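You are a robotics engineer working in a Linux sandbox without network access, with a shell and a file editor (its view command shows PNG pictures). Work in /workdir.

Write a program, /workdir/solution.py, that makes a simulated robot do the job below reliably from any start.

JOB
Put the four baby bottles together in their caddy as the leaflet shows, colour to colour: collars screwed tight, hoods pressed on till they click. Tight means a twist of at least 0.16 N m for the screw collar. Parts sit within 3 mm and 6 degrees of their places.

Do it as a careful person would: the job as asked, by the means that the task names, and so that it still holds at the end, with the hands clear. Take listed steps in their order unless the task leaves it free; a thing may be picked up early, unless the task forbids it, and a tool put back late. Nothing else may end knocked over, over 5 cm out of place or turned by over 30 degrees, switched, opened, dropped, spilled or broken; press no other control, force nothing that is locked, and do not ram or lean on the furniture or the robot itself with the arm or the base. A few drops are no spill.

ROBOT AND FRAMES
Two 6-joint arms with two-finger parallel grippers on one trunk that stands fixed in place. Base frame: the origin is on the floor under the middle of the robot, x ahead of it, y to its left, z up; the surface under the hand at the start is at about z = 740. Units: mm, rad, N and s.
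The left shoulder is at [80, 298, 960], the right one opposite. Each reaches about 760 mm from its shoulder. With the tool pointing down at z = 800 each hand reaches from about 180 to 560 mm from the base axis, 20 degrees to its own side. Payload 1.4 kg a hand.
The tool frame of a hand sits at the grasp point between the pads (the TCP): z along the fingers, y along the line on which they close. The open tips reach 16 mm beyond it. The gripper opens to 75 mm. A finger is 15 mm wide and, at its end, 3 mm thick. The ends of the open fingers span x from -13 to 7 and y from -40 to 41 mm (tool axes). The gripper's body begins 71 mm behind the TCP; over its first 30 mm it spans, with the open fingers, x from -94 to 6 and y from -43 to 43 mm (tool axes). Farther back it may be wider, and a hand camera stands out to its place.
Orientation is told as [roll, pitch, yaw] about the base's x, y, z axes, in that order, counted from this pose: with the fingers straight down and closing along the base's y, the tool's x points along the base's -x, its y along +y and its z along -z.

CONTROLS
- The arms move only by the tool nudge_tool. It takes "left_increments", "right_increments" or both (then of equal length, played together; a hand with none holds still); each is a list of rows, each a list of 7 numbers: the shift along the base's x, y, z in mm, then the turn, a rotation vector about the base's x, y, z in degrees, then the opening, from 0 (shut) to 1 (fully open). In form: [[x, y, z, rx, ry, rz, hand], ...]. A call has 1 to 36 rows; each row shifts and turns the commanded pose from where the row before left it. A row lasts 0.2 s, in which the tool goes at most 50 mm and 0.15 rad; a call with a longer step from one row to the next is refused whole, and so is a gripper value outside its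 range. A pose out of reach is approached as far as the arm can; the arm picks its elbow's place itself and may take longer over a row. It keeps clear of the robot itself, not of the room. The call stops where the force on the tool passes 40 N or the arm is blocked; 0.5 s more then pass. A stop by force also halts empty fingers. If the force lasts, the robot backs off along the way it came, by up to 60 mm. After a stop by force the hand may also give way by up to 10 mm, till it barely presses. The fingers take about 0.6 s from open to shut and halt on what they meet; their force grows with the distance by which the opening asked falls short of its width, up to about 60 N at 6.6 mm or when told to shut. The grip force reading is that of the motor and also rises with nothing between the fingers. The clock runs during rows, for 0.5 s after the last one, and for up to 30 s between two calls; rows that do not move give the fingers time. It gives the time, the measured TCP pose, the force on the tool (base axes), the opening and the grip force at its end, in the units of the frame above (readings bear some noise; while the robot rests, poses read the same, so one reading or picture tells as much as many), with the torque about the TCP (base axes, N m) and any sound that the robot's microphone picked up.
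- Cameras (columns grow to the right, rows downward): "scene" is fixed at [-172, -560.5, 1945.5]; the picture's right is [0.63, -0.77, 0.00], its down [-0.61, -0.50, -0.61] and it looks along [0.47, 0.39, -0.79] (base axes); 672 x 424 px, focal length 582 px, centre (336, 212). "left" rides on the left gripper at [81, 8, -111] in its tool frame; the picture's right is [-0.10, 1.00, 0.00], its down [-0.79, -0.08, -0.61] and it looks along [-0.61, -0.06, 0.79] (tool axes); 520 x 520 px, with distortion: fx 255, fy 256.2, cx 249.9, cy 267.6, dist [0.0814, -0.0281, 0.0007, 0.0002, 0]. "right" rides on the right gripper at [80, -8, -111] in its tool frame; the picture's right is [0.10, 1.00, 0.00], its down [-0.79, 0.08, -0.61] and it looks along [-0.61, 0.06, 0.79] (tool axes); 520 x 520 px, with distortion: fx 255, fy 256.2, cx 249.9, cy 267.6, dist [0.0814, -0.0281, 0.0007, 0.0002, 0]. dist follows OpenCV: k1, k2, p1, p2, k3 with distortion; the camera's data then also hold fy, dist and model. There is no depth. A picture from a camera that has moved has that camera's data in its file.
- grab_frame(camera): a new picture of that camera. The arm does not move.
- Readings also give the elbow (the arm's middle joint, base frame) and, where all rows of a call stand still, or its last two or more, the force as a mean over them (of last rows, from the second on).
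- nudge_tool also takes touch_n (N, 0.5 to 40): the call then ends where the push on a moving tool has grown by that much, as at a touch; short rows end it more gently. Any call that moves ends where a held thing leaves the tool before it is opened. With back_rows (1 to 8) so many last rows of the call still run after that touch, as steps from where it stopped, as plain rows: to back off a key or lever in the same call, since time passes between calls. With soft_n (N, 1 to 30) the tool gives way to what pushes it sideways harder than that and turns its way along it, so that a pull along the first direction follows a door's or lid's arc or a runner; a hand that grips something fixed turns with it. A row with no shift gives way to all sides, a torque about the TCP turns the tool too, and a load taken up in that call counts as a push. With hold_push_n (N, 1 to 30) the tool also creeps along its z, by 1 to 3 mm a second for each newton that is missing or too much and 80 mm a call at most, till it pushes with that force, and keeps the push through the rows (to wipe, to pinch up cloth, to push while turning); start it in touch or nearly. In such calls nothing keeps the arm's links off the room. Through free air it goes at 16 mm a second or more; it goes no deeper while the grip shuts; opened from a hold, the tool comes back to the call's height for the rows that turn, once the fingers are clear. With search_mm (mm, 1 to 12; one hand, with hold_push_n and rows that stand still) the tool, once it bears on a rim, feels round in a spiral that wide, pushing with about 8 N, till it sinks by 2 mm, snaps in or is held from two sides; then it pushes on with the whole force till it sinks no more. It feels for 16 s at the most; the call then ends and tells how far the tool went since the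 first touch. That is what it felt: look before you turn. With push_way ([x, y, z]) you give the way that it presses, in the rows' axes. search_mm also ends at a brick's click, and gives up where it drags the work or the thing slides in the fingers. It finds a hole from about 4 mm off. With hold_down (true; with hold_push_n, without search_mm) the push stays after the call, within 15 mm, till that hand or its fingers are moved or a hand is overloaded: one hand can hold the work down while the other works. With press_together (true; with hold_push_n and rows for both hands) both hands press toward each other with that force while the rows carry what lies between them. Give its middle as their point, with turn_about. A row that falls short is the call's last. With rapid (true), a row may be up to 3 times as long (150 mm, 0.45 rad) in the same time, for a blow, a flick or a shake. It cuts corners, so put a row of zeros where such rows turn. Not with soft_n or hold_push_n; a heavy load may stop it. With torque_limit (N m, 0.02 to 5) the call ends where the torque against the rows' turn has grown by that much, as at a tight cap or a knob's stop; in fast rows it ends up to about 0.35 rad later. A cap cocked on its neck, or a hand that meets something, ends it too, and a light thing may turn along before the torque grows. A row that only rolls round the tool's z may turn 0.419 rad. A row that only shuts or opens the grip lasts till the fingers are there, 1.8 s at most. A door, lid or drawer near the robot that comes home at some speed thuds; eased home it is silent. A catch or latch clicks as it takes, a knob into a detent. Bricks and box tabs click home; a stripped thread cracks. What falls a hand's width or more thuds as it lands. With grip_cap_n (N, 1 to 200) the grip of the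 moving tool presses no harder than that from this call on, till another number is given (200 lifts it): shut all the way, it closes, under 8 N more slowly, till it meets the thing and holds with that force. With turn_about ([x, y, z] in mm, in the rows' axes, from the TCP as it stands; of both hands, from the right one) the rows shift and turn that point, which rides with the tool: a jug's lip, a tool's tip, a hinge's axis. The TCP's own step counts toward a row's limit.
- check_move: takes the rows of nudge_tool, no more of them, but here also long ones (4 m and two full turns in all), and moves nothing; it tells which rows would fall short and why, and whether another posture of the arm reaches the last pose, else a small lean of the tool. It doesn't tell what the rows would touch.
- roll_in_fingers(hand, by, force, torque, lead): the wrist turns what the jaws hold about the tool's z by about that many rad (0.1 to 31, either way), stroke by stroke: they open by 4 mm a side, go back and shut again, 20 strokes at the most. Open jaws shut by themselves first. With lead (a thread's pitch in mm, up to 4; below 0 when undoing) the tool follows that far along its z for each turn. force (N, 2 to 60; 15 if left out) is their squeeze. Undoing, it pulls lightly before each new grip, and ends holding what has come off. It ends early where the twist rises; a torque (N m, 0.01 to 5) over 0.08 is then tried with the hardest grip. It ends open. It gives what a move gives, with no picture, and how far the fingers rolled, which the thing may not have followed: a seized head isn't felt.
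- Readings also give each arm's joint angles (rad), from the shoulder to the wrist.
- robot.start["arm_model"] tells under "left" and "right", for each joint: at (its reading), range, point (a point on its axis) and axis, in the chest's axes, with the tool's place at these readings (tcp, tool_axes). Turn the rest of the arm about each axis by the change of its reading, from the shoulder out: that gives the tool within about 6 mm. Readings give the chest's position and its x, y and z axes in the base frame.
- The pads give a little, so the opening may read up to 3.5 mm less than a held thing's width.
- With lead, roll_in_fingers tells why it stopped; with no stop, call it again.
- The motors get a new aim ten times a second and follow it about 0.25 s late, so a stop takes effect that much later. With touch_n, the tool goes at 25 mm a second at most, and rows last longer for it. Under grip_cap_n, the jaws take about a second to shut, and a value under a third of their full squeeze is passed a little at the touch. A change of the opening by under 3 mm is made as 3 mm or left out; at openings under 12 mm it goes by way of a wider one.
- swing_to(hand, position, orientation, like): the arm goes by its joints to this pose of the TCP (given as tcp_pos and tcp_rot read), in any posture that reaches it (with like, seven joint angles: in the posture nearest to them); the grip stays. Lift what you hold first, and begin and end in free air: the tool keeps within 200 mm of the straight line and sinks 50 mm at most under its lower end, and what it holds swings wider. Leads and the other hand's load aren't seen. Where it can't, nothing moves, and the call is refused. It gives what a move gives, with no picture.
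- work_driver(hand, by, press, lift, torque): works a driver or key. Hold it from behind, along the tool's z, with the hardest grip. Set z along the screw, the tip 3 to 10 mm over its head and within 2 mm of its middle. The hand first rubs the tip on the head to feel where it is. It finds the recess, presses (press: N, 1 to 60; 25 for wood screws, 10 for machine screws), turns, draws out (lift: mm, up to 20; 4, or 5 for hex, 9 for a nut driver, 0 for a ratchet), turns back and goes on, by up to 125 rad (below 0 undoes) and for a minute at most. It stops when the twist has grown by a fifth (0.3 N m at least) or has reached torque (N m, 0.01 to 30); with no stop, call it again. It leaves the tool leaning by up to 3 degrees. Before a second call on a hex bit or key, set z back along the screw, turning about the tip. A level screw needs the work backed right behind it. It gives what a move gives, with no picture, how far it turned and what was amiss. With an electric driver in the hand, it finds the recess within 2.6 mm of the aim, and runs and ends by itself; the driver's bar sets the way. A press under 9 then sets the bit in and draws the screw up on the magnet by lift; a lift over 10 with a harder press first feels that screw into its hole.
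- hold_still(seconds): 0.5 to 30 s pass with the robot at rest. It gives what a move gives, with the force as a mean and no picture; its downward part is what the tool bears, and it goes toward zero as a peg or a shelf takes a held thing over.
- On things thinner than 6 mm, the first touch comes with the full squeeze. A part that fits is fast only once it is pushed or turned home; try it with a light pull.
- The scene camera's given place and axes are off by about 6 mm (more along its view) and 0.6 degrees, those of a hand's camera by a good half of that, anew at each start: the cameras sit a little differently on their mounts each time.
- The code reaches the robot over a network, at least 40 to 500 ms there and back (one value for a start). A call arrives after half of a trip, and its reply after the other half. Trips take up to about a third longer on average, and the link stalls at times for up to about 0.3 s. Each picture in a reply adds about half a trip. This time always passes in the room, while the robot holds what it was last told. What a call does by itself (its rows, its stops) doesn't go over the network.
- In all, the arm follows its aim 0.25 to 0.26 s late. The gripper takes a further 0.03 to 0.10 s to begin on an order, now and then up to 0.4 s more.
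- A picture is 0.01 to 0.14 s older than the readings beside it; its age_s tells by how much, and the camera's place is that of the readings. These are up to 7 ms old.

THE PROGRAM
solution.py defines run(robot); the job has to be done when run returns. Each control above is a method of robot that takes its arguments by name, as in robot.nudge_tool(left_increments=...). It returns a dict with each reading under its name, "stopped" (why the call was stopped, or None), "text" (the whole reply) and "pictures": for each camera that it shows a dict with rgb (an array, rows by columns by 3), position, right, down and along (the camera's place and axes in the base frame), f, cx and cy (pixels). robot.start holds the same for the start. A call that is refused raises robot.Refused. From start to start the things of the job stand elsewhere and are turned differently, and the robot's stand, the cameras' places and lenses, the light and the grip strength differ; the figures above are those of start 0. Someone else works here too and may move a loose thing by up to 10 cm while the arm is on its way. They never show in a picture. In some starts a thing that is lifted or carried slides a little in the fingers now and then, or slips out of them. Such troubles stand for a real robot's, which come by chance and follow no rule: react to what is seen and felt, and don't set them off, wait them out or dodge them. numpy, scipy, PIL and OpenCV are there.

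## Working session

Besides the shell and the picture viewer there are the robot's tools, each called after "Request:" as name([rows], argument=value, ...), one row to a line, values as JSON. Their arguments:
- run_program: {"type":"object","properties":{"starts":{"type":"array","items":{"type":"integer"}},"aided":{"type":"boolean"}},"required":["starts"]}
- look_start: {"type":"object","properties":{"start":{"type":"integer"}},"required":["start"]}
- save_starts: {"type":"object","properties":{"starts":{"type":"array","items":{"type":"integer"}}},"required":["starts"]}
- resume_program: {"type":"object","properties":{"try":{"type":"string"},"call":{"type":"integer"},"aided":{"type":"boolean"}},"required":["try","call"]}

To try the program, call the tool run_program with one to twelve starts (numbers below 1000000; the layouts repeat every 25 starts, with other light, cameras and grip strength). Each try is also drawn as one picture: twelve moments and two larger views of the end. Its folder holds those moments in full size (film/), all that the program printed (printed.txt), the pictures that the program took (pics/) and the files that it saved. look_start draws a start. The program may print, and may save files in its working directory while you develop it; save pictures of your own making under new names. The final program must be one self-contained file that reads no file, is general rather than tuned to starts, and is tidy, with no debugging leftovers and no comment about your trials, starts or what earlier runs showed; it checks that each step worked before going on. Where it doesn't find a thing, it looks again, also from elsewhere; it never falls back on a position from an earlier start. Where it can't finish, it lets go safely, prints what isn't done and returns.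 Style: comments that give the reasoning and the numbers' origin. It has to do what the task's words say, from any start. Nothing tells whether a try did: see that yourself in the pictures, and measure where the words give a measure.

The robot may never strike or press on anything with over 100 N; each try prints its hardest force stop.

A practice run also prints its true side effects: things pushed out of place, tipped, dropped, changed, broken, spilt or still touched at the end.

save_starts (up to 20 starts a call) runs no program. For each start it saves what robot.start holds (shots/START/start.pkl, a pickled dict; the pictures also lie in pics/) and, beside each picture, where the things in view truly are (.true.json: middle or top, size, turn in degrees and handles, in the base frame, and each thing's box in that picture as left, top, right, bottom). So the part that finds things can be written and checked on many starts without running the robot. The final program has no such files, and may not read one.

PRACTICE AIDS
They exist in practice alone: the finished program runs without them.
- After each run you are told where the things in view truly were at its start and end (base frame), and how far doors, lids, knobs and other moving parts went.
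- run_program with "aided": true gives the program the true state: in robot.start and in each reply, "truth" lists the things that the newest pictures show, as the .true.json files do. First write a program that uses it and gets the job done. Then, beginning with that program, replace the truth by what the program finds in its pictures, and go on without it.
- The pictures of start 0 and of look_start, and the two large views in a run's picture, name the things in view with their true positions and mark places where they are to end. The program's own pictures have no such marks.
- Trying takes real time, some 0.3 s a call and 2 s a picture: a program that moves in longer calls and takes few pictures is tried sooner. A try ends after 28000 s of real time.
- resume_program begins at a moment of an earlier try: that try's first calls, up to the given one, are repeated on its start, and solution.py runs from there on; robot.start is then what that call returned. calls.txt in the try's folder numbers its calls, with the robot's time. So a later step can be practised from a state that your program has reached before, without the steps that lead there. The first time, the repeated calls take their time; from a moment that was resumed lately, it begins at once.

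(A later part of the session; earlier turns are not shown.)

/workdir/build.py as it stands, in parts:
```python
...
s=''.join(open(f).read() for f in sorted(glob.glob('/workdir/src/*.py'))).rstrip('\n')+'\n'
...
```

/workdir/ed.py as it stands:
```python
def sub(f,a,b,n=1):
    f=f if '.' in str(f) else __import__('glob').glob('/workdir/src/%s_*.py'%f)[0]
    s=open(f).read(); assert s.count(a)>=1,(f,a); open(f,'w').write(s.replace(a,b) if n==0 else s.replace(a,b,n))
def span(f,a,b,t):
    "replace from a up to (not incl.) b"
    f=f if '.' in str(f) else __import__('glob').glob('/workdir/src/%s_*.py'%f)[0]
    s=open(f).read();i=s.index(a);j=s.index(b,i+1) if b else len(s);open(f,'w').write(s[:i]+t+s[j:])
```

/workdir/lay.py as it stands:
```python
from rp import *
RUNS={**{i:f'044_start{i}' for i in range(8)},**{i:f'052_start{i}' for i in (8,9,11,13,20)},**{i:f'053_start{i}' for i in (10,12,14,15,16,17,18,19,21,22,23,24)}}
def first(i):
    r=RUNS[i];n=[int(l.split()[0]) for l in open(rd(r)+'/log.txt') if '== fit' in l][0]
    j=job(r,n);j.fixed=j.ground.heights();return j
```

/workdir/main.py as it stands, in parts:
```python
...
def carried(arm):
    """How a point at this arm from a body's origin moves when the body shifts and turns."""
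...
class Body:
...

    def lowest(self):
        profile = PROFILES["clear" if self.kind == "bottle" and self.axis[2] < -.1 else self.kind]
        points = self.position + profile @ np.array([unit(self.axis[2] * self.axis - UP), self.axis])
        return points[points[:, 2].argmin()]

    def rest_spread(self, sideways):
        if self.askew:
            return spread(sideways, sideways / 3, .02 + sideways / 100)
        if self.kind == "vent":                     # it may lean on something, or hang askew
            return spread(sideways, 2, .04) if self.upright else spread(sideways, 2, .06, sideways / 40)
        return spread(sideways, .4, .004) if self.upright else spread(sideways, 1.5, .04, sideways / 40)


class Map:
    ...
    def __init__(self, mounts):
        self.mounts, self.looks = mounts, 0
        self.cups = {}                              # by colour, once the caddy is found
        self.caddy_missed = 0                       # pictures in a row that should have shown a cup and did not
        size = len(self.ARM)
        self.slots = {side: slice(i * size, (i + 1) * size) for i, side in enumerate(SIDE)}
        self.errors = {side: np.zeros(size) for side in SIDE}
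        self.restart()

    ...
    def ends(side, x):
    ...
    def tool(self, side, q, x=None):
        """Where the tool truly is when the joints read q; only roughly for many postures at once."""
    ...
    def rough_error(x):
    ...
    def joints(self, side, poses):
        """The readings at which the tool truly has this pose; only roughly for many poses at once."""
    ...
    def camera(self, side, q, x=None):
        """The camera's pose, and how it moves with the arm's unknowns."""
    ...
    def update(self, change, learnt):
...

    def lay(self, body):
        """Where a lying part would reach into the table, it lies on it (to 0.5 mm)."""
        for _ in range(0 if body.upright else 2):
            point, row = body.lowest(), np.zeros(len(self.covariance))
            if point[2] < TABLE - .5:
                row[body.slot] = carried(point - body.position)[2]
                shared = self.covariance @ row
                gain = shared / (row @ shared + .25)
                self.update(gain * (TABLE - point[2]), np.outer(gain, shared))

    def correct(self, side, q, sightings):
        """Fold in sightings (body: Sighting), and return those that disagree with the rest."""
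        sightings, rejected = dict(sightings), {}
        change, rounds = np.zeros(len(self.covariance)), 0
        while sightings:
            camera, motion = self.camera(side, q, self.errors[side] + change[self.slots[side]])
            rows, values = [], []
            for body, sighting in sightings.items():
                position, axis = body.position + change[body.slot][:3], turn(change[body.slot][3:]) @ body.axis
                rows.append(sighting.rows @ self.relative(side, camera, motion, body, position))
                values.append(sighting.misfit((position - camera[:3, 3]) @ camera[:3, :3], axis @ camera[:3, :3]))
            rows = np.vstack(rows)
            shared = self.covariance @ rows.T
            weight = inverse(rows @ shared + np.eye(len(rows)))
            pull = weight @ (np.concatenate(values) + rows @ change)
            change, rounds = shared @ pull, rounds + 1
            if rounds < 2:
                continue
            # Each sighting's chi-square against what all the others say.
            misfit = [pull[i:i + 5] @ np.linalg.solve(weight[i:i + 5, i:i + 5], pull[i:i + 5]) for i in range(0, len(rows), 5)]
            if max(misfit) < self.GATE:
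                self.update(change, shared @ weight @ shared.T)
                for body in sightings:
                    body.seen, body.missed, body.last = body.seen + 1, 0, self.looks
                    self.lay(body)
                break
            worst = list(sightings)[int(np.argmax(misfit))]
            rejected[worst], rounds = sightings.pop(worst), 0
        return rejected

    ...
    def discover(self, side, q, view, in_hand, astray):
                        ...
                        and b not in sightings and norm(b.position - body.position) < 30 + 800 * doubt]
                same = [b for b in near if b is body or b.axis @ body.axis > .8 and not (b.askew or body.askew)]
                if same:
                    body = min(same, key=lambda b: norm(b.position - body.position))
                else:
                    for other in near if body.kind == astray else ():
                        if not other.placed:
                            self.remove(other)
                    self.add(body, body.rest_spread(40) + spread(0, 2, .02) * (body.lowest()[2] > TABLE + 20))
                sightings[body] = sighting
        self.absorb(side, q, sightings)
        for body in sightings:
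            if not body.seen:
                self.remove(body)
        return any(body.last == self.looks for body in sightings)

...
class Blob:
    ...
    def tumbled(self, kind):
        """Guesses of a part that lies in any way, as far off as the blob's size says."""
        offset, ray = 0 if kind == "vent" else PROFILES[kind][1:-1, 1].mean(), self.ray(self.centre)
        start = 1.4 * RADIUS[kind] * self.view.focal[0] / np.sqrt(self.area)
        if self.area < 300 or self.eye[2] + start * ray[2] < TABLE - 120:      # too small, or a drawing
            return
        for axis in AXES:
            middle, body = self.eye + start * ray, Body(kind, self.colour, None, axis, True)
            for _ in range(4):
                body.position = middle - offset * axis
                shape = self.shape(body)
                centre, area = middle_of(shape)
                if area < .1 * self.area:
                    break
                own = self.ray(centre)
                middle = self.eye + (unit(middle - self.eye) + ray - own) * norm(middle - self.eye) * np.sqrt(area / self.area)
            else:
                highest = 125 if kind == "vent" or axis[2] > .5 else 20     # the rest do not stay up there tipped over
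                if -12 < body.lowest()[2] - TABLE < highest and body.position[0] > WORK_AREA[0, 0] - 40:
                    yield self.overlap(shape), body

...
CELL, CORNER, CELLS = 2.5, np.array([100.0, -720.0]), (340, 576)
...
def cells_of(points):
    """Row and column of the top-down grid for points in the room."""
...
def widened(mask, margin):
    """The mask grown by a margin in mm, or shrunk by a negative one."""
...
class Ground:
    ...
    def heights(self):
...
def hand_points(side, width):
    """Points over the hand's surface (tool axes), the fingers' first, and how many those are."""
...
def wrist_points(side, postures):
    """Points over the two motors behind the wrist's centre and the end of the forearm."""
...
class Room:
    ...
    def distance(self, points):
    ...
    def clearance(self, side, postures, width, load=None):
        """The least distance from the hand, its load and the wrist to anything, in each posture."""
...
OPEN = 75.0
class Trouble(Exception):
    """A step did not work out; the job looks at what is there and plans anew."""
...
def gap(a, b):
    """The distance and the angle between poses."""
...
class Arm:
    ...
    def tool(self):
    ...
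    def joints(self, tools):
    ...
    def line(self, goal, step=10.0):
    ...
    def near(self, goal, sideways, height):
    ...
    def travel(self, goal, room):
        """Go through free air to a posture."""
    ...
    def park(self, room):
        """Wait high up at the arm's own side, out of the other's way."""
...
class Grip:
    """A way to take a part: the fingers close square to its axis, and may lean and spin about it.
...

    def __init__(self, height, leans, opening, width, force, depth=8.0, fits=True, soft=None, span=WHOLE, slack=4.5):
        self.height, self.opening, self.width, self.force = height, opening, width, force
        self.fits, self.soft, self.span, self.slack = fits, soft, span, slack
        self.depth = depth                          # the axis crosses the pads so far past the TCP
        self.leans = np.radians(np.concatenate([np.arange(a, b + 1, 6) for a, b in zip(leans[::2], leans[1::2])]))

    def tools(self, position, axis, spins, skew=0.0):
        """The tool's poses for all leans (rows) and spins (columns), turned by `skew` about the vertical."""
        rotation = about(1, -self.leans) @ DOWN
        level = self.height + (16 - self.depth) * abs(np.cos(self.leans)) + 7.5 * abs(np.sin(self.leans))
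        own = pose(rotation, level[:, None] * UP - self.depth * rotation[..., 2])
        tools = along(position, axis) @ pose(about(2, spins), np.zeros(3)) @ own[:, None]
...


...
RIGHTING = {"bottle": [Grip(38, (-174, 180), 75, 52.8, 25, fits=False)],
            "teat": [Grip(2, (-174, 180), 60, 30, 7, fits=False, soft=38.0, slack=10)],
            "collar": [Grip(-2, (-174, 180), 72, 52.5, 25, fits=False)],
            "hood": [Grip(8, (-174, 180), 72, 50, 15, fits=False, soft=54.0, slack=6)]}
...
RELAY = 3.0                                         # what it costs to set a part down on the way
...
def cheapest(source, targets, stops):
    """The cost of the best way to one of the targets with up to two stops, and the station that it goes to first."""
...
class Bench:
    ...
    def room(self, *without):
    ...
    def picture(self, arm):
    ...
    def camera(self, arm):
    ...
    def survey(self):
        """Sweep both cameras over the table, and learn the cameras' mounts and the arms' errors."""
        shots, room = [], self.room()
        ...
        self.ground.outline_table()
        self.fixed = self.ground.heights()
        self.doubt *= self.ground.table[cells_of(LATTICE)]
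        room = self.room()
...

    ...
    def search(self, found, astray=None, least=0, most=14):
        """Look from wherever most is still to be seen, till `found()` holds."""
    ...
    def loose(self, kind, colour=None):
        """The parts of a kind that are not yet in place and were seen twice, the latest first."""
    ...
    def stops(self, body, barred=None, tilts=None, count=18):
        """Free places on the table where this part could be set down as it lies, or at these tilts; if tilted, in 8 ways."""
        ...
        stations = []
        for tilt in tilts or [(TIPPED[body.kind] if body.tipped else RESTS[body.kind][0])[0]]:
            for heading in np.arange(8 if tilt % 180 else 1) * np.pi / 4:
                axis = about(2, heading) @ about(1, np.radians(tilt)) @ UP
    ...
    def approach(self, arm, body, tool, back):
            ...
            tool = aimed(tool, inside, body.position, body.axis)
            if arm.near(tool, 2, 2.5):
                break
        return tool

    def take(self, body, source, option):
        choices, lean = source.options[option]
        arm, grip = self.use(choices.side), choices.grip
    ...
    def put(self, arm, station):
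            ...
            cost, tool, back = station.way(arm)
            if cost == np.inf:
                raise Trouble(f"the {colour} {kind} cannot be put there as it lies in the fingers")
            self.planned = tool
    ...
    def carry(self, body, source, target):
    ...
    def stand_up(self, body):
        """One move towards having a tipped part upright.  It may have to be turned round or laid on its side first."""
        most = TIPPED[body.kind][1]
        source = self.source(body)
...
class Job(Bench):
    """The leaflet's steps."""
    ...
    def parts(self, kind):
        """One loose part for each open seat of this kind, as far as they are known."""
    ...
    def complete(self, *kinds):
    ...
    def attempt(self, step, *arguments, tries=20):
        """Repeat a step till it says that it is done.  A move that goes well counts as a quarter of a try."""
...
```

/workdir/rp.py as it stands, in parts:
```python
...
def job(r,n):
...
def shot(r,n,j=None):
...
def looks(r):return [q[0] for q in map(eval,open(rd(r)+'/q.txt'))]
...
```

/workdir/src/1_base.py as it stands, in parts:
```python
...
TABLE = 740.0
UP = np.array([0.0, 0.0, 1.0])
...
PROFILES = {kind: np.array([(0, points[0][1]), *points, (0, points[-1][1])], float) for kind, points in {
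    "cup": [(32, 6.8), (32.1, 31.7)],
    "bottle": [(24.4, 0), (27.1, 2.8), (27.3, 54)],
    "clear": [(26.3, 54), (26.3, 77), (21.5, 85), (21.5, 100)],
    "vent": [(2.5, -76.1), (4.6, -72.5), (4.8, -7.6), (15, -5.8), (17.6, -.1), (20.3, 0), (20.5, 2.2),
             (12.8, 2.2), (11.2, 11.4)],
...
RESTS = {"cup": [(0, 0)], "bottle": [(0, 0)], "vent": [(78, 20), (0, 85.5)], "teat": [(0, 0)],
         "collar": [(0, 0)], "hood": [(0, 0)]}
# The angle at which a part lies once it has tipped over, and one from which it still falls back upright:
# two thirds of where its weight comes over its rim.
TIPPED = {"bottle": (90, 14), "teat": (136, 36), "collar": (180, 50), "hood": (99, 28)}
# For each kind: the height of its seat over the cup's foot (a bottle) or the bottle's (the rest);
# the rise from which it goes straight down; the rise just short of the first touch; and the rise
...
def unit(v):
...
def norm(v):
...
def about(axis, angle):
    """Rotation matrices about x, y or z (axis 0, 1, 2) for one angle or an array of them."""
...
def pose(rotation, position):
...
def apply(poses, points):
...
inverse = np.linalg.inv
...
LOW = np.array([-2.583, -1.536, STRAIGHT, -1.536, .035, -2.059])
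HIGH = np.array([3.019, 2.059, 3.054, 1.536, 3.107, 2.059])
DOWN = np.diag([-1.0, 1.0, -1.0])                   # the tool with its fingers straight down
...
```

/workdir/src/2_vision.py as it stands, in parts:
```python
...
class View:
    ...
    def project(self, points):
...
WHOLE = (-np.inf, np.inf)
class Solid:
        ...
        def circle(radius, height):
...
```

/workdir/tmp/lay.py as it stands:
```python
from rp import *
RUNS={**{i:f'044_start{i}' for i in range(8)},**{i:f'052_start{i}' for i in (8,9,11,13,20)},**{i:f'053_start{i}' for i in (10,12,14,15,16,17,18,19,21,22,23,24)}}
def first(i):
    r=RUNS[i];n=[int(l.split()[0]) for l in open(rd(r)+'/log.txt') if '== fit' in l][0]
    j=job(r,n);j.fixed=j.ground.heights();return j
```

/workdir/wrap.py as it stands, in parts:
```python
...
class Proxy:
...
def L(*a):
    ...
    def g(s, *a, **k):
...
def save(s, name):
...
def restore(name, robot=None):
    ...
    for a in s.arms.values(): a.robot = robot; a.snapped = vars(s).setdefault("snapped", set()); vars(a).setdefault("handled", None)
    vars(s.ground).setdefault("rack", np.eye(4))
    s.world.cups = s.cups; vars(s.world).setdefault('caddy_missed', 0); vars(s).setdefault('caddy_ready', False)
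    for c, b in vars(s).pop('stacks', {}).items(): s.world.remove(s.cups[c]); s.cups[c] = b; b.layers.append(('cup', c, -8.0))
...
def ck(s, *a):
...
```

View /workdir/tmp/a.png

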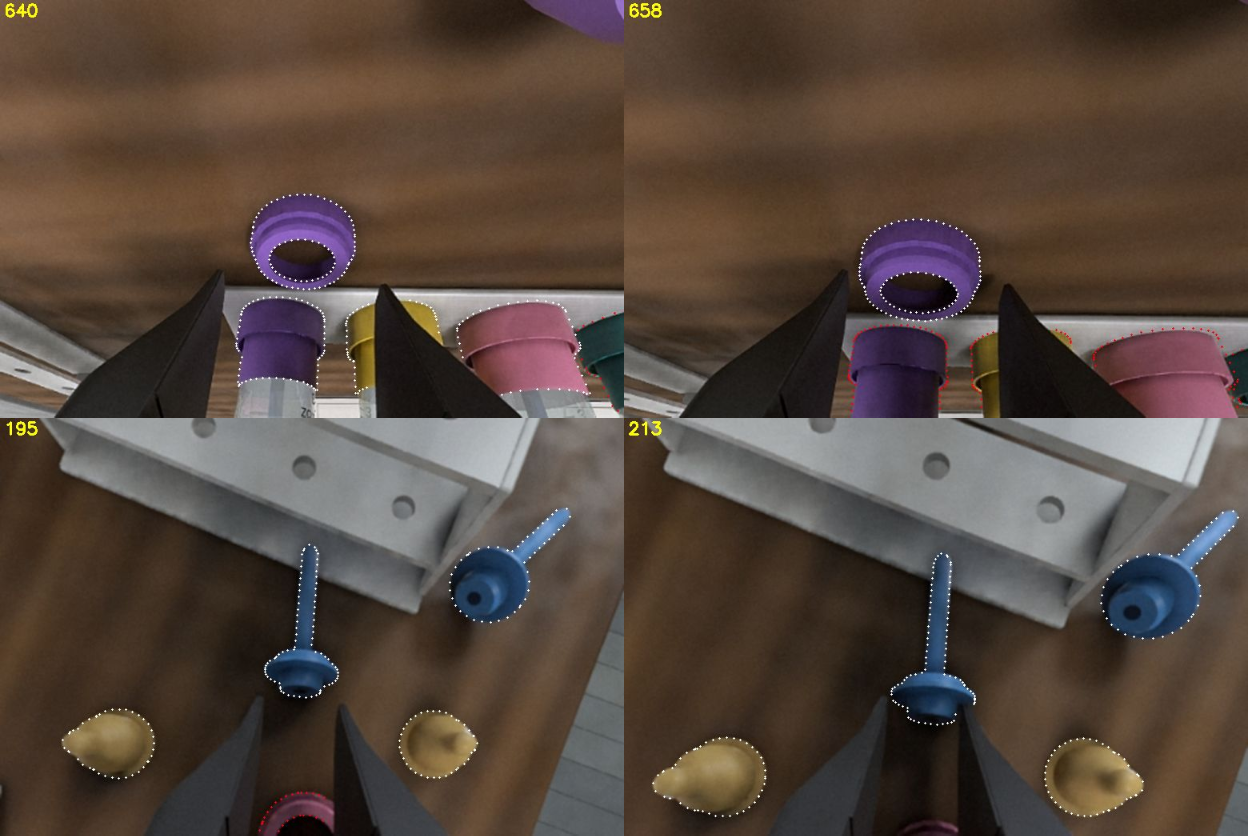

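```bash
cd /workdir && cat > tmp/j7.py <<'EOF'
from rp import *
for r,n,pos in (('053_start17',658,(388,-62)),('053_start22',213,(457,-381)),('053_start17',291,(636,-344)),('053_start19',254,(291,-299)),('053_start18',298,(372,-223))):
    j=job(r,n);n=max(k for k in looks(r) if k<=n);h,q,w,v=shot(r,n)
    b=min(j.world.bodies,key=lambda b:norm(b.position[:2]-pos));j.fixed=j.ground.heights();room=j.room(b)
    P,f=hand_points(h,w);T=j.world.tool(h,q);W=apply(T,P);e=j.world.errors[h]
    W2=apply(j.world.ends(h,e)[0],wrist_points(h,q+j.world.rough_error(e)))
    d=room.distance(W);d2=room.distance(W2)
    print(r,n,'tool z',T[:3,2],'x',T[:3,0],'lowest finger',(W[:f,2].min()-TABLE).round(1),'body',(W[f:,2].min()-TABLE).round(1),'wrist',d2.min(),d2.argmin())
    for i in np.argsort(d)[:3]:print('   ',d[i],P[i],W[i])
EOF
./py tmp/j7.py; sed -n '645p;198p' runs/053_start17/calls.txt | cut -c1-200
```

```text
053_start17 658 tool z [ 0.4  -0.1  -0.91] x [-0.88  0.24 -0.41] lowest finger 5.1 body 71.1 wrist 30.0 0
    12.0 [-94. -14. -71.] [436.95 -88.78 866.08]
    14.0 [-94.  43. -71.] [451.68 -33.72 866.23]
    17.0 [-94.  14. -71.] [444.19 -61.73 866.15]
053_start22 213 tool z [ 0.22 -0.61 -0.76] x [ 0.18 -0.74  0.65] lowest finger 13.6 body 22.4 wrist 30.0 0
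    14.0 [-94.  14. -71.] [ 407.3  -254.96  763.93]
    15.0 [-41.69  33.46 -37.  ] [ 405.84 -319.92  770.98]
    17.0 [-41.69  17.95 -37.  ] [ 420.69 -315.51  771.81]
053_start17 288 tool z [ 0.14 -0.66 -0.73] x [ 0.47 -0.61  0.64] lowest finger 4.4 body 6.8 wrist 30.0 0
    7.0 [-17.82  18.15   0.  ] [ 597.38 -323.08  757.31]
    7.0 [  7.5   29.11 -37.  ] [ 594.37 -318.64  803.15]
    7.0 [  7.5  35.6 -52. ] [ 586.55 -311.52  815.61]
053_start19 253 tool z [ 0.19  0.27 -0.94] x [-0.67 -0.66 -0.33] lowest finger 36.3 body 113.0 wrist 30.0 0
    30.0 [-7.5 -7.2 16. ] [322.42 139.93 781.17]
    30.0 [ 0.  -7.2 16. ] [317.36 134.96 778.73]
    30.0 [ 7.5 -7.2 16. ] [312.3  129.99 776.28]
053_start18 293 tool z [ 0.09 -0.68 -0.73] x [-0.09 -0.74  0.67] lowest finger 12.9 body 15.6 wrist 26.0 13
    14.0 [-51.36  40.15 -52.  ] [ 332.56 -127.33  770.67]
    15.0 [-94.  43. -71.] [331.85 -83.07 755.57]
    15.0 [ -94.   43. -101.] [329.09 -62.76 777.47]
198 356.4 s grab_frame
645 1224.2 s nudge_tool
```

```bash
cd /workdir && ls -t tmp/x*.py | head -3; cat $(ls -t tmp/x*.py | head -1) | head -30; cat build.py; cat > tmp/e6.py <<'EOF'
from ed import *
span(3,'    def lowest(self):','    def rest_spread','''    def underside(self):
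        """Points along its lowest line."""
        profile = PROFILES["clear" if self.kind == "bottle" and self.axis[2] < -.1 else self.kind]
        return self.position + profile @ np.array([unit(self.axis[2] * self.axis - UP), self.axis])

    def lowest(self):
        return self.underside()[:, 2].min() - TABLE

''')
sub(3,'(body.lowest()[2] > TABLE + 20)','(body.lowest() > 20)')
sub(3,'body.lowest()[2] - TABLE < highest','body.lowest() < highest')
span(3,'    def lay(self, body):','    def correct(','''    def lay(self, body):
        """A lying part touches the table (to 0.5 mm), unless it is 3.5 mm up on something or sticks out over the edge."""
        for _ in range(0 if body.upright else 2):
            points, row = body.underside(), np.zeros(len(self.covariance))
            over = self.table[cells_of(points)]
            point = points[np.where(over, points[:, 2], np.inf).argmin()]
            if over.any() and abs(point[2] - TABLE) > .5 and point[2] < TABLE + 3.5 * over.all():
                row[body.slot] = carried(point - body.position)[2]
                shared = self.covariance @ row
                gain = shared / (row @ shared + .25)
                self.update(gain * (TABLE - point[2]), np.outer(gain, shared))

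''')
sub(3,'''        self.caddy_missed = 0                       # pictures''','''        self.table = np.zeros(CELLS, bool)          # where the table is sure to be
        self.caddy_missed = 0                       # pictures''')
sub(7,'''        self.fixed = self.ground.heights()
        self.doubt *=''','''        self.fixed, self.world.table = self.ground.heights(), widened(self.ground.table, -20)
        self.doubt *=''')
sub(7,'''            if arm.near(tool, 2, 2.5):
                break
        return tool
''','''            if arm.near(tool, 2, 2.5):
                return tool
        if gap(arm.tool, tool)[0] > 7:
            raise Trouble(f"the hand does not get to the {body.colour} {body.kind}")
        return tool
''')
sub('wrap.py','''    vars(s.ground).setdefault("rack", np.eye(4))
''','''    vars(s.ground).setdefault("rack", np.eye(4)); vars(s.world).setdefault("table", widened(s.ground.table, -20))
''')
EOF
./py tmp/e6.py
```

```text
tmp/x4.py
tmp/x3.py
tmp/x2.py
def experiment(s):
    rng=np.random.default_rng(1)
    arm=s.arms['right'];room=s.room()
    W=np.r_[1,1,1,100,100,100.]
    for name,view in (('far',(-10,505,890,12,0)),('lean',(10,590,900,35,0)),('mid',(10,330,900,0,0))):
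        q0=lookout('right',*view);arm.travel(q0,room);T0=chain('right',q0)[0]
        for m in ['rock','ff','rockboost','ffboost']:
            E=[]
            for k in range(7):
                arm.line(shifted(T0,np.r_[-6-4*rng.random(),5*rng.normal(),12]))
                path=arm.straight(T0,4)
                if 'rock' in m:arm.play(np.vstack([path,path[-1]+ROCKING])+arm.sag);arm.sag=arm.sag+.2*(path[-1]-arm.q)
                else:arm.follow(path)
                e=[];last=None
                for i in range(5):
                    t=arm.tool;err=np.r_[T0[:3,3]-t[:3,3],turn_of(T0[:3,:3]@t[:3,:3].T)];e.append(np.r_[norm(err[:2]),abs(err[2]),1000*norm(err[3:])])
                    if i==4:break
                    J=levers('right',arm.q)*W[:,None]
                    d=J.T@np.linalg.solve(J@J.T+30**2*np.eye(6),err*W)
                    if 'boost' in m:
                        slack=(arm.aim-arm.sag-arm.q)*np.sign(d)
                        d=d+np.sign(d)*np.clip(FRICTION-slack,0,None).clip(0,1.5*abs(d))*(1 if last is None else (abs(arm.q-last)<.001)|(np.sign(arm.q-last)!=np.sign(d)))*.7
                    last=arm.q
                    arm.play([arm.aim+d/2,arm.aim+d])
                E.append(e)
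            R=np.sqrt((np.array(E)**2).mean(0));print(name,m,'xy',R[:,0],'z',R[:,1],'mrad',R[:,2].round())
    raise KeyboardInterrupt
Job.work=experiment
import glob,sys
s=''.join(open(f).read() for f in sorted(glob.glob('/workdir/src/*.py'))).rstrip('\n')+'\n'
open('/workdir/main.py','w').write(s)
o=dict(a.split('=') for a in sys.argv[1:] if '=' in a)
d=s+open('/workdir/wrap.py').read()+f"RESUME={o.get('resume')!r}\nUNTIL={o.get('until')!r}\n"+(open(o['extra']).read() if 'extra' in o else '')
open('/workdir/devmain.py','w').write(d)
open('/workdir/solution.py','w').write(s if 'final' in sys.argv else d)
```

```bash
cd /workdir && cat > tmp/x5.py <<'EOF'
def shape(s):
    R, Lf = s.arms['right'], s.arms['left']; room = s.room(); rng = np.random.default_rng(0)
    Lf.park(room)
    Q = rng.uniform(LOW + .15, HIGH - .15, (400000, 6)); Q[:, 2] = Q[:, 2].clip(.7, 9)
    T = s.world.tool('left', Q); ok = (T[:, 2, 3] > 900) & (T[:, 1, 3] > 130) & (T[:, 0, 3] > 260) & (T[:, 2, 2] < -.3); Q, T = Q[ok], T[ok]
    ok = room.clearance('left', Q, OPEN) >= 25; Q, T = Q[ok], T[ok]; C = T @ s.world.mounts['left']
    for k, (yaw, w) in enumerate(((0, 75), (0, 36), (50, 75), (100, 75), (100, 36))):
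        goal = pose(about(2, np.radians(yaw)) @ DOWN, np.array([400., -80, 930])); R.opening = w
        R.travel(R.joints([goal])[0], room)
        p = apply(R.tool, np.array([[-40., 0, -60]]))[0]; own = apply(inverse(C), p[None])[:, 0]
        cost = abs(norm(own) - 230) / 100 + 3 * norm(unit(own) - unit(np.array([0, -.35, 1]))) + 3 * norm(unit(p - C[:, :3, 3]) - (0, -1, 0))
        if not k: Lf.travel(Q[cost.argmin()], room); print(cost.min())
        v = s.picture(Lf); cam = s.camera(Lf); f = 3
        im = cv2.resize(np.clip(255 * (v.image / 255) ** .55, 0, 255).astype(np.uint8)[:, :, ::-1], None, fx=f, fy=f, interpolation=cv2.INTER_CUBIC)
        for x in v.project(apply(inverse(cam) @ R.tool, hand_points('right', R.width)[0])): cv2.circle(im, tuple(((x + .5) * f).astype(int)), 2, (0, 0, 255), -1)
        for x in v.project(apply(inverse(cam), wrist_points('right', R.q + s.world.rough_error(s.world.errors['right'])))): cv2.circle(im, tuple(((x + .5) * f).astype(int)), 2, (0, 255, 0), -1)
        cv2.imwrite(f'hand{k}.png', im); np.save(f'hand{k}.npy', inverse(cam) @ R.tool)
def tipping(s):
    for kind, tilts in (('bottle', (90, 70, 50)), ('teat', (85, 70)), ('collar', (125, 110)), ('hood', (99, 70))):
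        def tip():
            for body in sorted(s.loose(kind), key=lambda b: s.source(b).cost.min()):
                for tilt in tilts:
                    source = s.source(body); cost, first = cheapest(source, s.stops(body, tilts=[tilt], count=4), [])
                    if cost < 8:
                        L('TIPPING', kind, tilt); s.carry(body, source, first); return True
            L('cannot tip', kind); return True
        def right():
            s.fixed = s.ground.heights(); ck(s, 'right', kind)
            if not s.complete(kind):
                if not s.search(lambda: s.complete(kind), kind): raise Trouble('missing')
                return False
            for b in s.parts(kind):
                if b.tipped: s.stand_up(b); return False
            return True
        try: s.attempt(tip, tries=3); s.attempt(right, tries=4); print(kind, 'ok', P.n)
        except Trouble as t: print(kind, 'FAILED', P.n)
def experiment(s):
    s.survey(); s.attempt(s.find_all, tries=2)
    (shape if abs(s.robot.start['left_tcp_pos'][0] - 330.6) < .3 else tipping)(s)
    raise KeyboardInterrupt
Job.work = experiment
EOF
python3 build.py extra=tmp/x5.py && ./py -c "
from lay import *
j=first(12);t=time.time();b=j.loose('teat')[0]
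c,f=cheapest(j.source(b),j.stops(b,tilts=[70],count=4),[]);print(c,f.position,f.axis,time.time()-t)
for k in TIPPED:
    b=j.loose(k)[0];t=time.time();s=j.stops(b,tilts=[TIPPED[k][0]],count=3)[3%(1 if k=='collar' else 8)];old=b.position,b.axis;b.position,b.axis=s.position,s.axis
    j.carry=lambda b,so,f:print(k,(so.cost+f.cost).min(),f.position,f.axis,time.time()-t);j.inspect=lambda *a:0
    try:j.stand_up(b)
    except Exception as e:print(k,repr(e))
    b.position,b.axis=old
" 2>&1 | tail -8
```

```text
0.4228397136399246 [296.57 241.57 758.48] [0.66 0.66 0.34] 2.01420259475708
bottle 1.8270901443719307 [370. 435. 740.] [0. 0. 1.] 2.616560459136963
teat Trouble('there is no way to stand the tan teat up')
collar Trouble('there is no way to stand the purple collar up')
hood 0.036092547608087854 [ 272.22 -135.    769.32] [ 0.99  0.   -0.16] 7.834564685821533
```

```bash
cd /workdir && cat > tmp/j8.py <<'EOF'
from lay import *
j=first(12)
def rng(c,g):
    c=c.reshape(2,-1).min(0);L=np.degrees(g.leans).round()[np.isfinite(c)]
    out=[];
    for l in L:
        if out and l-out[-1][1]<=6:out[-1][1]=int(l)
        else:out.append([int(l)]*2)
    return out
for k in ('teat','collar','hood'):
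    b=j.loose(k)[0];b.axis=np.array([1.,0,0]);g=RIGHTING[k][0]
    for t in sorted({0,TIPPED[k][1]/2,TIPPED[k][1],60,90,TIPPED[k][0],180}):
        S=j.stops(b,tilts=[t],count=2);print(k,t,len(S),rng(np.min([s.cost for s in S],0),g))
EOF
./py tmp/j8.py
```

```text
teat 0 2 [[-42, 48]]
teat 18.0 16 [[-60, 66]]
teat 36 16 [[-78, 84]]
teat 60 16 [[-102, -6], [30, 108]]
teat 90 16 [[-126, -42], [60, 138]]
teat 136 16 [[-174, -84], [96, 180]]
teat 180 2 [[-174, -126], [132, 180]]
collar 0 2 []
collar 25.0 16 [[-66, 72]]
collar 50 16 [[-90, 6], [24, 102]]
collar 60 16 [[-102, -6], [24, 114]]
collar 90 16 [[-126, -36], [54, 144]]
collar 180 2 [[-174, -174], [174, 180]]
hood 0 2 [[-42, 48]]
hood 14.0 16 [[-60, 66]]
hood 28 16 [[-78, 78]]
hood 60 16 [[-114, 0], [12, 114]]
hood 90 16 [[-138, -36], [42, 144]]
hood 99 16 [[-150, -48], [48, 150]]
hood 180 2 [[-174, -126], [132, 180]]
```

```bash
cd /workdir && cat > tmp/e7.py <<'EOF'
from ed import *
span(1,'# The angle at which a part lies once','# For each kind: the height of its seat','''# The angle at which a part lies on its side, and one from which it still falls back upright:
# four fifths of where its weight comes over its rim.
TIPPED = {"bottle": (90, 18), "teat": (136, 48), "collar": (90, 58), "hood": (99, 33)}
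''')
sub(6,'span=WHOLE, slack=4.5):','span=WHOLE, slack=4.5, top=np.inf):')
sub(6,'''        self.depth = depth                          # the axis crosses the pads so far past the TCP
''','''        self.depth = depth                          # the axis crosses the pads so far past the TCP
        self.top = top                              # coming from the part's foot, the pads go no higher than this
''')
sub(6,'''        level = self.height + (16 - self.depth) * abs(np.cos(self.leans)) + 7.5 * abs(np.sin(self.leans))
''','''        corner = (16 - self.depth) * abs(np.cos(self.leans)) + 7.5 * abs(np.sin(self.leans))
        level = np.minimum(self.height + corner, np.where(abs(self.leans) > 1.2, self.top - corner, np.inf))
''')
sub(6,'Grip(-2, (-174, 180), 72, 52.5, 25, fits=False)','Grip(2.5, (-174, 180), 72, 52.5, 25, fits=False, top=14)')
span(7,'        most = TIPPED[body.kind][1]','        if cost == np.inf:\n            self.inspect','''        source, targets, stops = self.source(body), [], self.stops(body, count=6)
        for tilt in np.linspace(0, TIPPED[body.kind][1], 4):
            targets += self.stops(body, tilts=[tilt], count=6)
            cost, first = cheapest(source, targets, stops)
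            if cost < 3 * RELAY:
                break
''')
sub(7,'''        for tilt in tilts or [(TIPPED[body.kind] if body.tipped else RESTS[body.kind][0])[0]]:
''','''        lying = [TIPPED[body.kind][0]] + [180] * int(body.axis[2] < -.95) if body.tipped else [RESTS[body.kind][0][0]]
        for tilt in tilts or lying:
''')
EOF
./py tmp/e7.py; python3 build.py extra=tmp/x5.py && ./py -c "
from lay import *
j=first(12)
for k,tl in (('teat',136),('collar',180),('collar',90),('hood',180)):
    b=j.loose(k)[0];t=time.time();s=j.stops(b,tilts=[tl],count=3)[-1];old=b.position,b.axis;b.position,b.axis=s.position,s.axis
    j.carry=lambda b,so,f:print(k,(so.cost+f.cost).min(),f.position,f.axis,time.time()-t);j.inspect=lambda *a:0
    try:j.stand_up(b)
    except Exception as e:print(k,repr(e))
    b.position,b.axis=old
" 2>&1 | tail -8
```

```text
teat 0.19171684867646355 [505.   209.04 770.82] [-0.   -0.69 -0.72] 11.88007378578186
collar 1.6749376534446498 [505.  230.3 767.4] [0. 1. 0.] 3.1515355110168457
collar 0.15599968265767727 [370.  425.3 767.4] [0. 1. 0.] 2.7830581665039062
hood 0.5565181310647914 [ 311.11 -151.11  769.01] [-0.7   0.7  -0.16] 7.376607418060303
```

Request:
run_program(starts=[0,8,9,12,13,20], aided=true)

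```text
start 0: the program ran to its end; ended at 102 s after 55 calls; force stops 0; side effects: none; picture: runs/054_start0/film.png
truly, at the start (base frame, mm): bottle caddy middle [560.0, 132.0, 756.0], turned -91.0 degrees; baby bottle middle [493.0, 352.0, 790.0], turned -177.0 degrees; vent tube middle [548.0, -385.0, 753.0], turned 68.0 degrees; teat middle [330.0, -35.0, 760.0], turned 8.0 degrees; baby bottle middle [453.0, 242.0, 790.0], turned 150.0 degrees; vent tube middle [647.0, -384.0, 753.0], turned 136.0 degrees; teat middle [472.0, -18.0, 760.0], turned 119.0 degrees; baby bottle middle [623.0, 359.0, 790.0], turned -49.0 degrees; vent tube middle [582.0, -199.0, 753.0], turned -107.0 degrees; teat middle [661.0, -4.0, 760.0], turned 149.0 degrees; baby bottle middle [752.0, 442.0, 790.0], turned 114.0 degrees; vent tube middle [400.0, -384.0, 753.0], turned 55.0 degrees; teat middle [658.0, -142.0, 760.0], turned 13.0 degrees; screw collar middle [385.0, -123.0, 749.0], turned -92.0 degrees; bottle hood middle [432.0, 532.0, 764.0], turned -18.0 degrees; screw collar middle [466.0, -132.0, 749.0], turned -92.0 degrees
truly, at the end (base frame, mm): bottle caddy middle [560.0, 132.0, 756.0], turned -91.0 degrees; baby bottle middle [493.0, 352.0, 790.0], turned -177.0 degrees; vent tube middle [548.0, -385.0, 753.0], turned 68.0 degrees; teat middle [330.0, -35.0, 760.0], turned 8.0 degrees; baby bottle middle [453.0, 242.0, 790.0], turned 150.0 degrees; vent tube middle [647.0, -384.0, 753.0], turned 136.0 degrees; teat middle [472.0, -18.0, 760.0], turned 119.0 degrees; baby bottle middle [623.0, 359.0, 790.0], turned -49.0 degrees; vent tube middle [582.0, -199.0, 753.0], turned -107.0 degrees; teat middle [661.0, -4.0, 760.0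], turned 149.0 degrees; baby bottle middle [752.0, 442.0, 790.0], turned 114.0 degrees; vent tube middle [400.0, -384.0, 753.0], turned 55.0 degrees; teat middle [658.0, -142.0, 760.0], turned 13.0 degrees; screw collar middle [385.0, -123.0, 749.0], turned -92.0 degrees; bottle hood middle [432.0, 532.0, 764.0], turned -18.0 degrees; screw collar middle [466.0, -132.0, 749.0], turned -92.0 degrees
2.150047360081472
END calls 55 clock 101 real 58 wait 43

start 8: the program ran to its end; ended at 138 s after 67 calls; force stops 0; side effects: none; picture: runs/054_start8/film.png
truly, at the start (base frame, mm): bottle caddy middle [536.0, -75.0, 756.0], turned -88.0 degrees; baby bottle middle [349.0, 65.0, 790.0], turned 152.0 degrees; vent tube middle [442.0, -265.0, 753.0], turned 98.0 degrees; teat middle [436.0, 38.0, 760.0], turned 70.0 degrees; baby bottle middle [487.0, 324.0, 790.0], turned -51.0 degrees; vent tube middle [520.0, -536.0, 753.0], turned 93.0 degrees; teat middle [533.0, -360.0, 760.0], turned -100.0 degrees; baby bottle middle [538.0, 154.0, 790.0], turned -66.0 degrees; vent tube middle [307.0, -362.0, 753.0], turned 104.0 degrees; teat middle [415.0, -63.0, 760.0], turned 155.0 degrees; baby bottle middle [679.0, 131.0, 790.0], turned -54.0 degrees; vent tube middle [242.0, -513.0, 753.0], turned 138.0 degrees; teat middle [649.0, -442.0, 760.0], turned -47.0 degrees; screw collar middle [303.0, -205.0, 749.0], turned 39.0 degrees; bottle hood middle [237.0, 118.0, 764.0], turned 138.0 degrees; screw collar middle [444.0, -352.0, 749.0], turned -72.0 degrees
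truly, at the end (base frame, mm): bottle caddy middle [536.0, -75.0, 756.0], turned -88.0 degrees; baby bottle middle [349.0, 65.0, 790.0], turned 152.0 degrees; vent tube middle [442.0, -265.0, 753.0], turned 98.0 degrees; teat middle [436.0, 38.0, 760.0], turned 70.0 degrees; baby bottle middle [442.0, 201.0, 767.0], turned -45.0 degrees; vent tube middle [520.0, -536.0, 753.0], turned 93.0 degrees; teat middle [533.0, -360.0, 760.0], turned -100.0 degrees; baby bottle middle [538.0, 154.0, 790.0], turned -66.0 degrees; vent tube middle [307.0, -362.0, 753.0], turned 104.0 degrees; teat middle [415.0, -63.0, 760.0], turned 155.0 degrees; baby bottle middle [679.0, 131.0, 790.0], turned -54.0 degrees; vent tube middle [242.0, -513.0, 753.0], turned 138.0 degrees; teat middle [649.0, -442.0, 760.0], turned -47.0 degrees; screw collar middle [303.0, -205.0, 749.0], turned 39.0 degrees; bottle hood middle [237.0, 118.0, 764.0], turned 138.0 degrees; screw collar middle [444.0, -352.0, 749.0], turned -72.0 degrees
^^^^^^^^
  File "solution.py", line 2592, in after_look
    t += f' | {"+" if s.sees(b) else "-" if b in w.bodies else "X"}{B(b)} {tr(b.kind, b.position)}'
                                                                    ~^^^
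  File "solution.py", line 2572, in B
    def B(b): return f'{b.colour} {b.kind} {b.position} t{np.degrees(np.arccos(b.axis[2].clip(-1, 1))):.0f} s{b.seen}{"a" * b.askew}'
                                                                                                                      ~~~~^~~~~~~~~
TypeError: can't multiply sequence by non-int of type 'numpy.bool'

END calls 67 clock 137 real 73 wait 57

start 9: the program ran to its end; ended at 129 s after 64 calls; force stops 0; side effects: none; picture: runs/054_start9/film.png
truly, at the start (base frame, mm): bottle caddy middle [482.0, 60.0, 756.0], turned -90.0 degrees; baby bottle middle [376.0, 113.0, 790.0], turned -151.0 degrees; vent tube middle [327.0, -59.0, 753.0], turned -76.0 degrees; teat middle [404.0, -169.0, 760.0], turned 17.0 degrees; baby bottle middle [208.0, 344.0, 790.0], turned -135.0 degrees; vent tube middle [327.0, -244.0, 753.0], turned 54.0 degrees; teat middle [457.0, -416.0, 760.0], turned -106.0 degrees; baby bottle middle [344.0, 320.0, 790.0], turned 77.0 degrees; vent tube middle [368.0, -16.0, 753.0], turned 96.0 degrees; teat middle [575.0, 62.0, 760.0], turned 48.0 degrees; baby bottle middle [609.0, 427.0, 790.0], turned -15.0 degrees; vent tube middle [653.0, -230.0, 753.0], turned -76.0 degrees; teat middle [715.0, -243.0, 760.0], turned -124.0 degrees; screw collar middle [239.0, -212.0, 749.0], turned 37.0 degrees; bottle hood middle [308.0, 471.0, 764.0], turned -166.0 degrees; screw collar middle [602.0, -324.0, 749.0], turned 68.0 degrees
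truly, at the end (base frame, mm): bottle caddy middle [482.0, 60.0, 756.0], turned -90.0 degrees; baby bottle middle [376.0, 113.0, 790.0], turned -151.0 degrees; vent tube middle [327.0, -59.0, 753.0], turned -76.0 degrees; teat middle [404.0, -169.0, 760.0], turned 17.0 degrees; baby bottle middle [208.0, 344.0, 790.0], turned -135.0 degrees; vent tube middle [327.0, -244.0, 753.0], turned 54.0 degrees; teat middle [457.0, -416.0, 760.0], turned -106.0 degrees; baby bottle middle [298.0, -145.0, 767.0], turned -47.0 degrees; vent tube middle [368.0, -16.0, 753.0], turned 96.0 degrees; teat middle [575.0, 62.0, 760.0], turned 48.0 degrees; baby bottle middle [609.0, 427.0, 790.0], turned -15.0 degrees; vent tube middle [653.0, -230.0, 753.0], turned -76.0 degrees; teat middle [715.0, -243.0, 760.0], turned -124.0 degrees; screw collar middle [239.0, -212.0, 749.0], turned 37.0 degrees; bottle hood middle [308.0, 471.0, 764.0], turned -166.0 degrees; screw collar middle [602.0, -324.0, 749.0], turned 68.0 degrees
^^^^^^^^
  File "solution.py", line 2592, in after_look
    t += f' | {"+" if s.sees(b) else "-" if b in w.bodies else "X"}{B(b)} {tr(b.kind, b.position)}'
                                                                    ~^^^
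  File "solution.py", line 2572, in B
    def B(b): return f'{b.colour} {b.kind} {b.position} t{np.degrees(np.arccos(b.axis[2].clip(-1, 1))):.0f} s{b.seen}{"a" * b.askew}'
                                                                                                                      ~~~~^~~~~~~~~
TypeError: can't multiply sequence by non-int of type 'numpy.bool'

END calls 64 clock 129 real 76 wait 58

start 12: the program ran to its end; ended at 147 s after 66 calls; force stops 0; side effects: none; picture: runs/054_start12/film.png
truly, at the start (base frame, mm): bottle caddy middle [482.0, -90.0, 756.0], turned -90.0 degrees; baby bottle middle [360.0, -39.0, 790.0], turned -79.0 degrees; vent tube middle [544.0, -555.0, 753.0], turned -76.0 degrees; teat middle [272.0, -315.0, 760.0], turned -85.0 degrees; baby bottle middle [355.0, 74.0, 790.0], turned -128.0 degrees; vent tube middle [456.0, -559.0, 753.0], turned -66.0 degrees; teat middle [541.0, -379.0, 760.0], turned 64.0 degrees; baby bottle middle [674.0, 293.0, 790.0], turned 121.0 degrees; vent tube middle [341.0, -315.0, 753.0], turned 74.0 degrees; teat middle [398.0, -237.0, 760.0], turned 39.0 degrees; baby bottle middle [402.0, 231.0, 790.0], turned 36.0 degrees; vent tube middle [267.0, -540.0, 753.0], turned -174.0 degrees; teat middle [593.0, -269.0, 760.0], turned 96.0 degrees; screw collar middle [253.0, -389.0, 749.0], turned -17.0 degrees; bottle hood middle [292.0, 360.0, 764.0], turned -180.0 degrees; screw collar middle [261.0, -33.0, 749.0], turned 122.0 degrees
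truly, at the end (base frame, mm): bottle caddy middle [482.0, -90.0, 756.0], turned -90.0 degrees; baby bottle middle [360.0, -39.0, 790.0], turned -79.0 degrees; vent tube middle [544.0, -555.0, 753.0], turned -76.0 degrees; teat middle [272.0, -315.0, 760.0], turned -85.0 degrees; baby bottle middle [353.0, 63.0, 767.0], turned 45.0 degrees; vent tube middle [456.0, -559.0, 753.0], turned -66.0 degrees; teat middle [541.0, -379.0, 760.0], turned 64.0 degrees; baby bottle middle [674.0, 293.0, 790.0], turned 121.0 degrees; vent tube middle [341.0, -315.0, 753.0], turned 74.0 degrees; teat middle [398.0, -237.0, 760.0], turned 39.0 degrees; baby bottle middle [402.0, 231.0, 790.0], turned 36.0 degrees; vent tube middle [267.0, -540.0, 753.0], turned -174.0 degrees; teat middle [593.0, -269.0, 760.0], turned 96.0 degrees; screw collar middle [253.0, -389.0, 749.0], turned -17.0 degrees; bottle hood middle [292.0, 360.0, 764.0], turned -180.0 degrees; screw collar middle [261.0, -33.0, 749.0], turned 122.0 degrees
^^^^^^^^
  File "solution.py", line 2592, in after_look
    t += f' | {"+" if s.sees(b) else "-" if b in w.bodies else "X"}{B(b)} {tr(b.kind, b.position)}'
                                                                    ~^^^
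  File "solution.py", line 2572, in B
    def B(b): return f'{b.colour} {b.kind} {b.position} t{np.degrees(np.arccos(b.axis[2].clip(-1, 1))):.0f} s{b.seen}{"a" * b.askew}'
                                                                                                                      ~~~~^~~~~~~~~
TypeError: can't multiply sequence by non-int of type 'numpy.bool'

END calls 66 clock 146 real 79 wait 61

start 13: the program ran to its end; ended at 138 s after 66 calls; force stops 0; side effects: none; picture: runs/054_start13/film.png
truly, at the start (base frame, mm): bottle caddy middle [547.0, 109.0, 756.0], turned 80.0 degrees; baby bottle middle [733.0, 399.0, 790.0], turned -177.0 degrees; vent tube middle [269.0, 44.0, 753.0], turned -15.0 degrees; teat middle [381.0, 239.0, 760.0], turned -2.0 degrees; baby bottle middle [326.0, 145.0, 790.0], turned -89.0 degrees; vent tube middle [592.0, -221.0, 755.0], turned 171.0 degrees; teat middle [473.0, -109.0, 760.0], turned 47.0 degrees; baby bottle middle [505.0, 577.0, 790.0], turned -142.0 degrees; vent tube middle [440.0, -362.0, 753.0], turned 118.0 degrees; teat middle [301.0, -366.0, 760.0], turned -178.0 degrees; baby bottle middle [427.0, 377.0, 790.0], turned -75.0 degrees; vent tube middle [611.0, -379.0, 753.0], turned -131.0 degrees; teat middle [664.0, -194.0, 760.0], turned 178.0 degrees; screw collar middle [315.0, -236.0, 749.0], turned 78.0 degrees; bottle hood middle [550.0, 433.0, 764.0], turned 28.0 degrees; screw collar middle [400.0, -184.0, 749.0], turned 95.0 degrees
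truly, at the end (base frame, mm): bottle caddy middle [547.0, 109.0, 756.0], turned 80.0 degrees; baby bottle middle [733.0, 399.0, 790.0], turned -177.0 degrees; vent tube middle [269.0, 44.0, 753.0], turned -15.0 degrees; teat middle [381.0, 239.0, 760.0], turned -2.0 degrees; baby bottle middle [339.0, -105.0, 767.0], turned 1.0 degrees; vent tube middle [592.0, -221.0, 755.0], turned 171.0 degrees; teat middle [473.0, -109.0, 760.0], turned 47.0 degrees; baby bottle middle [505.0, 577.0, 790.0], turned -142.0 degrees; vent tube middle [440.0, -362.0, 753.0], turned 118.0 degrees; teat middle [301.0, -366.0, 760.0], turned -178.0 degrees; baby bottle middle [427.0, 377.0, 790.0], turned -75.0 degrees; vent tube middle [611.0, -379.0, 753.0], turned -131.0 degrees; teat middle [664.0, -194.0, 760.0], turned 178.0 degrees; screw collar middle [315.0, -236.0, 749.0], turned 78.0 degrees; bottle hood middle [550.0, 433.0, 764.0], turned 28.0 degrees; screw collar middle [400.0, -184.0, 749.0], turned 95.0 degrees
^^^^^^^^
  File "solution.py", line 2592, in after_look
    t += f' | {"+" if s.sees(b) else "-" if b in w.bodies else "X"}{B(b)} {tr(b.kind, b.position)}'
                                                                    ~^^^
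  File "solution.py", line 2572, in B
    def B(b): return f'{b.colour} {b.kind} {b.position} t{np.degrees(np.arccos(b.axis[2].clip(-1, 1))):.0f} s{b.seen}{"a" * b.askew}'
                                                                                                                      ~~~~^~~~~~~~~
TypeError: can't multiply sequence by non-int of type 'numpy.bool'

END calls 66 clock 138 real 75 wait 60

start 20: the program ran to its end; ended at 121 s after 65 calls; force stops 0; side effects: none; picture: runs/054_start20/film.png
truly, at the start (base frame, mm): bottle caddy middle [510.0, 31.0, 756.0], turned -78.0 degrees; baby bottle middle [275.0, 57.0, 790.0], turned 11.0 degrees; vent tube middle [361.0, -182.0, 753.0], turned -74.0 degrees; teat middle [676.0, -353.0, 760.0], turned 166.0 degrees; baby bottle middle [717.0, 362.0, 790.0], turned 33.0 degrees; vent tube middle [358.0, -120.0, 753.0], turned 140.0 degrees; teat middle [688.0, -260.0, 760.0], turned 162.0 degrees; baby bottle middle [451.0, 332.0, 790.0], turned -150.0 degrees; vent tube middle [417.0, -480.0, 753.0], turned 63.0 degrees; teat middle [594.0, -201.0, 760.0], turned 20.0 degrees; baby bottle middle [566.0, 427.0, 790.0], turned -40.0 degrees; vent tube middle [341.0, -259.0, 753.0], turned 72.0 degrees; teat middle [505.0, -207.0, 760.0], turned 160.0 degrees; screw collar middle [247.0, -228.0, 749.0], turned 87.0 degrees; bottle hood middle [429.0, 435.0, 764.0], turned 67.0 degrees; screw collar middle [281.0, -104.0, 749.0], turned -5.0 degrees
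truly, at the end (base frame, mm): bottle caddy middle [510.0, 31.0, 756.0], turned -78.0 degrees; baby bottle middle [348.0, 51.0, 767.0], turned 45.0 degrees; vent tube middle [361.0, -182.0, 753.0], turned -74.0 degrees; teat middle [676.0, -353.0, 760.0], turned 166.0 degrees; baby bottle middle [717.0, 362.0, 790.0], turned 33.0 degrees; vent tube middle [358.0, -120.0, 753.0], turned 140.0 degrees; teat middle [688.0, -260.0, 760.0], turned 162.0 degrees; baby bottle middle [451.0, 332.0, 790.0], turned -150.0 degrees; vent tube middle [417.0, -480.0, 753.0], turned 63.0 degrees; teat middle [594.0, -201.0, 760.0], turned 20.0 degrees; baby bottle middle [566.0, 427.0, 790.0], turned -40.0 degrees; vent tube middle [341.0, -259.0, 753.0], turned 72.0 degrees; teat middle [505.0, -207.0, 760.0], turned 160.0 degrees; screw collar middle [247.0, -228.0, 749.0], turned 87.0 degrees; bottle hood middle [429.0, 435.0, 764.0], turned 67.0 degrees; screw collar middle [281.0, -104.0, 749.0], turned -5.0 degrees
^^^^^^^^
  File "solution.py", line 2592, in after_look
    t += f' | {"+" if s.sees(b) else "-" if b in w.bodies else "X"}{B(b)} {tr(b.kind, b.position)}'
                                                                    ~^^^
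  File "solution.py", line 2572, in B
    def B(b): return f'{b.colour} {b.kind} {b.position} t{np.degrees(np.arccos(b.axis[2].clip(-1, 1))):.0f} s{b.seen}{"a" * b.askew}'
                                                                                                                      ~~~~^~~~~~~~~
TypeError: can't multiply sequence by non-int of type 'numpy.bool'

END calls 65 clock 121 real 73 wait 55
```

```bash
cd /workdir && ./py -c "
from ed import *
sub('wrap.py','\"a\" * b.askew','\"a\" * int(b.askew)')
import cv2,numpy as np
ims=[cv2.imread('runs/054_start0/hand%d.png'%k) for k in (0,3)]
cv2.imwrite('tmp/a.png',np.hstack([i[:,300:1260] for i in ims]))"
```

```text
(no output)
```

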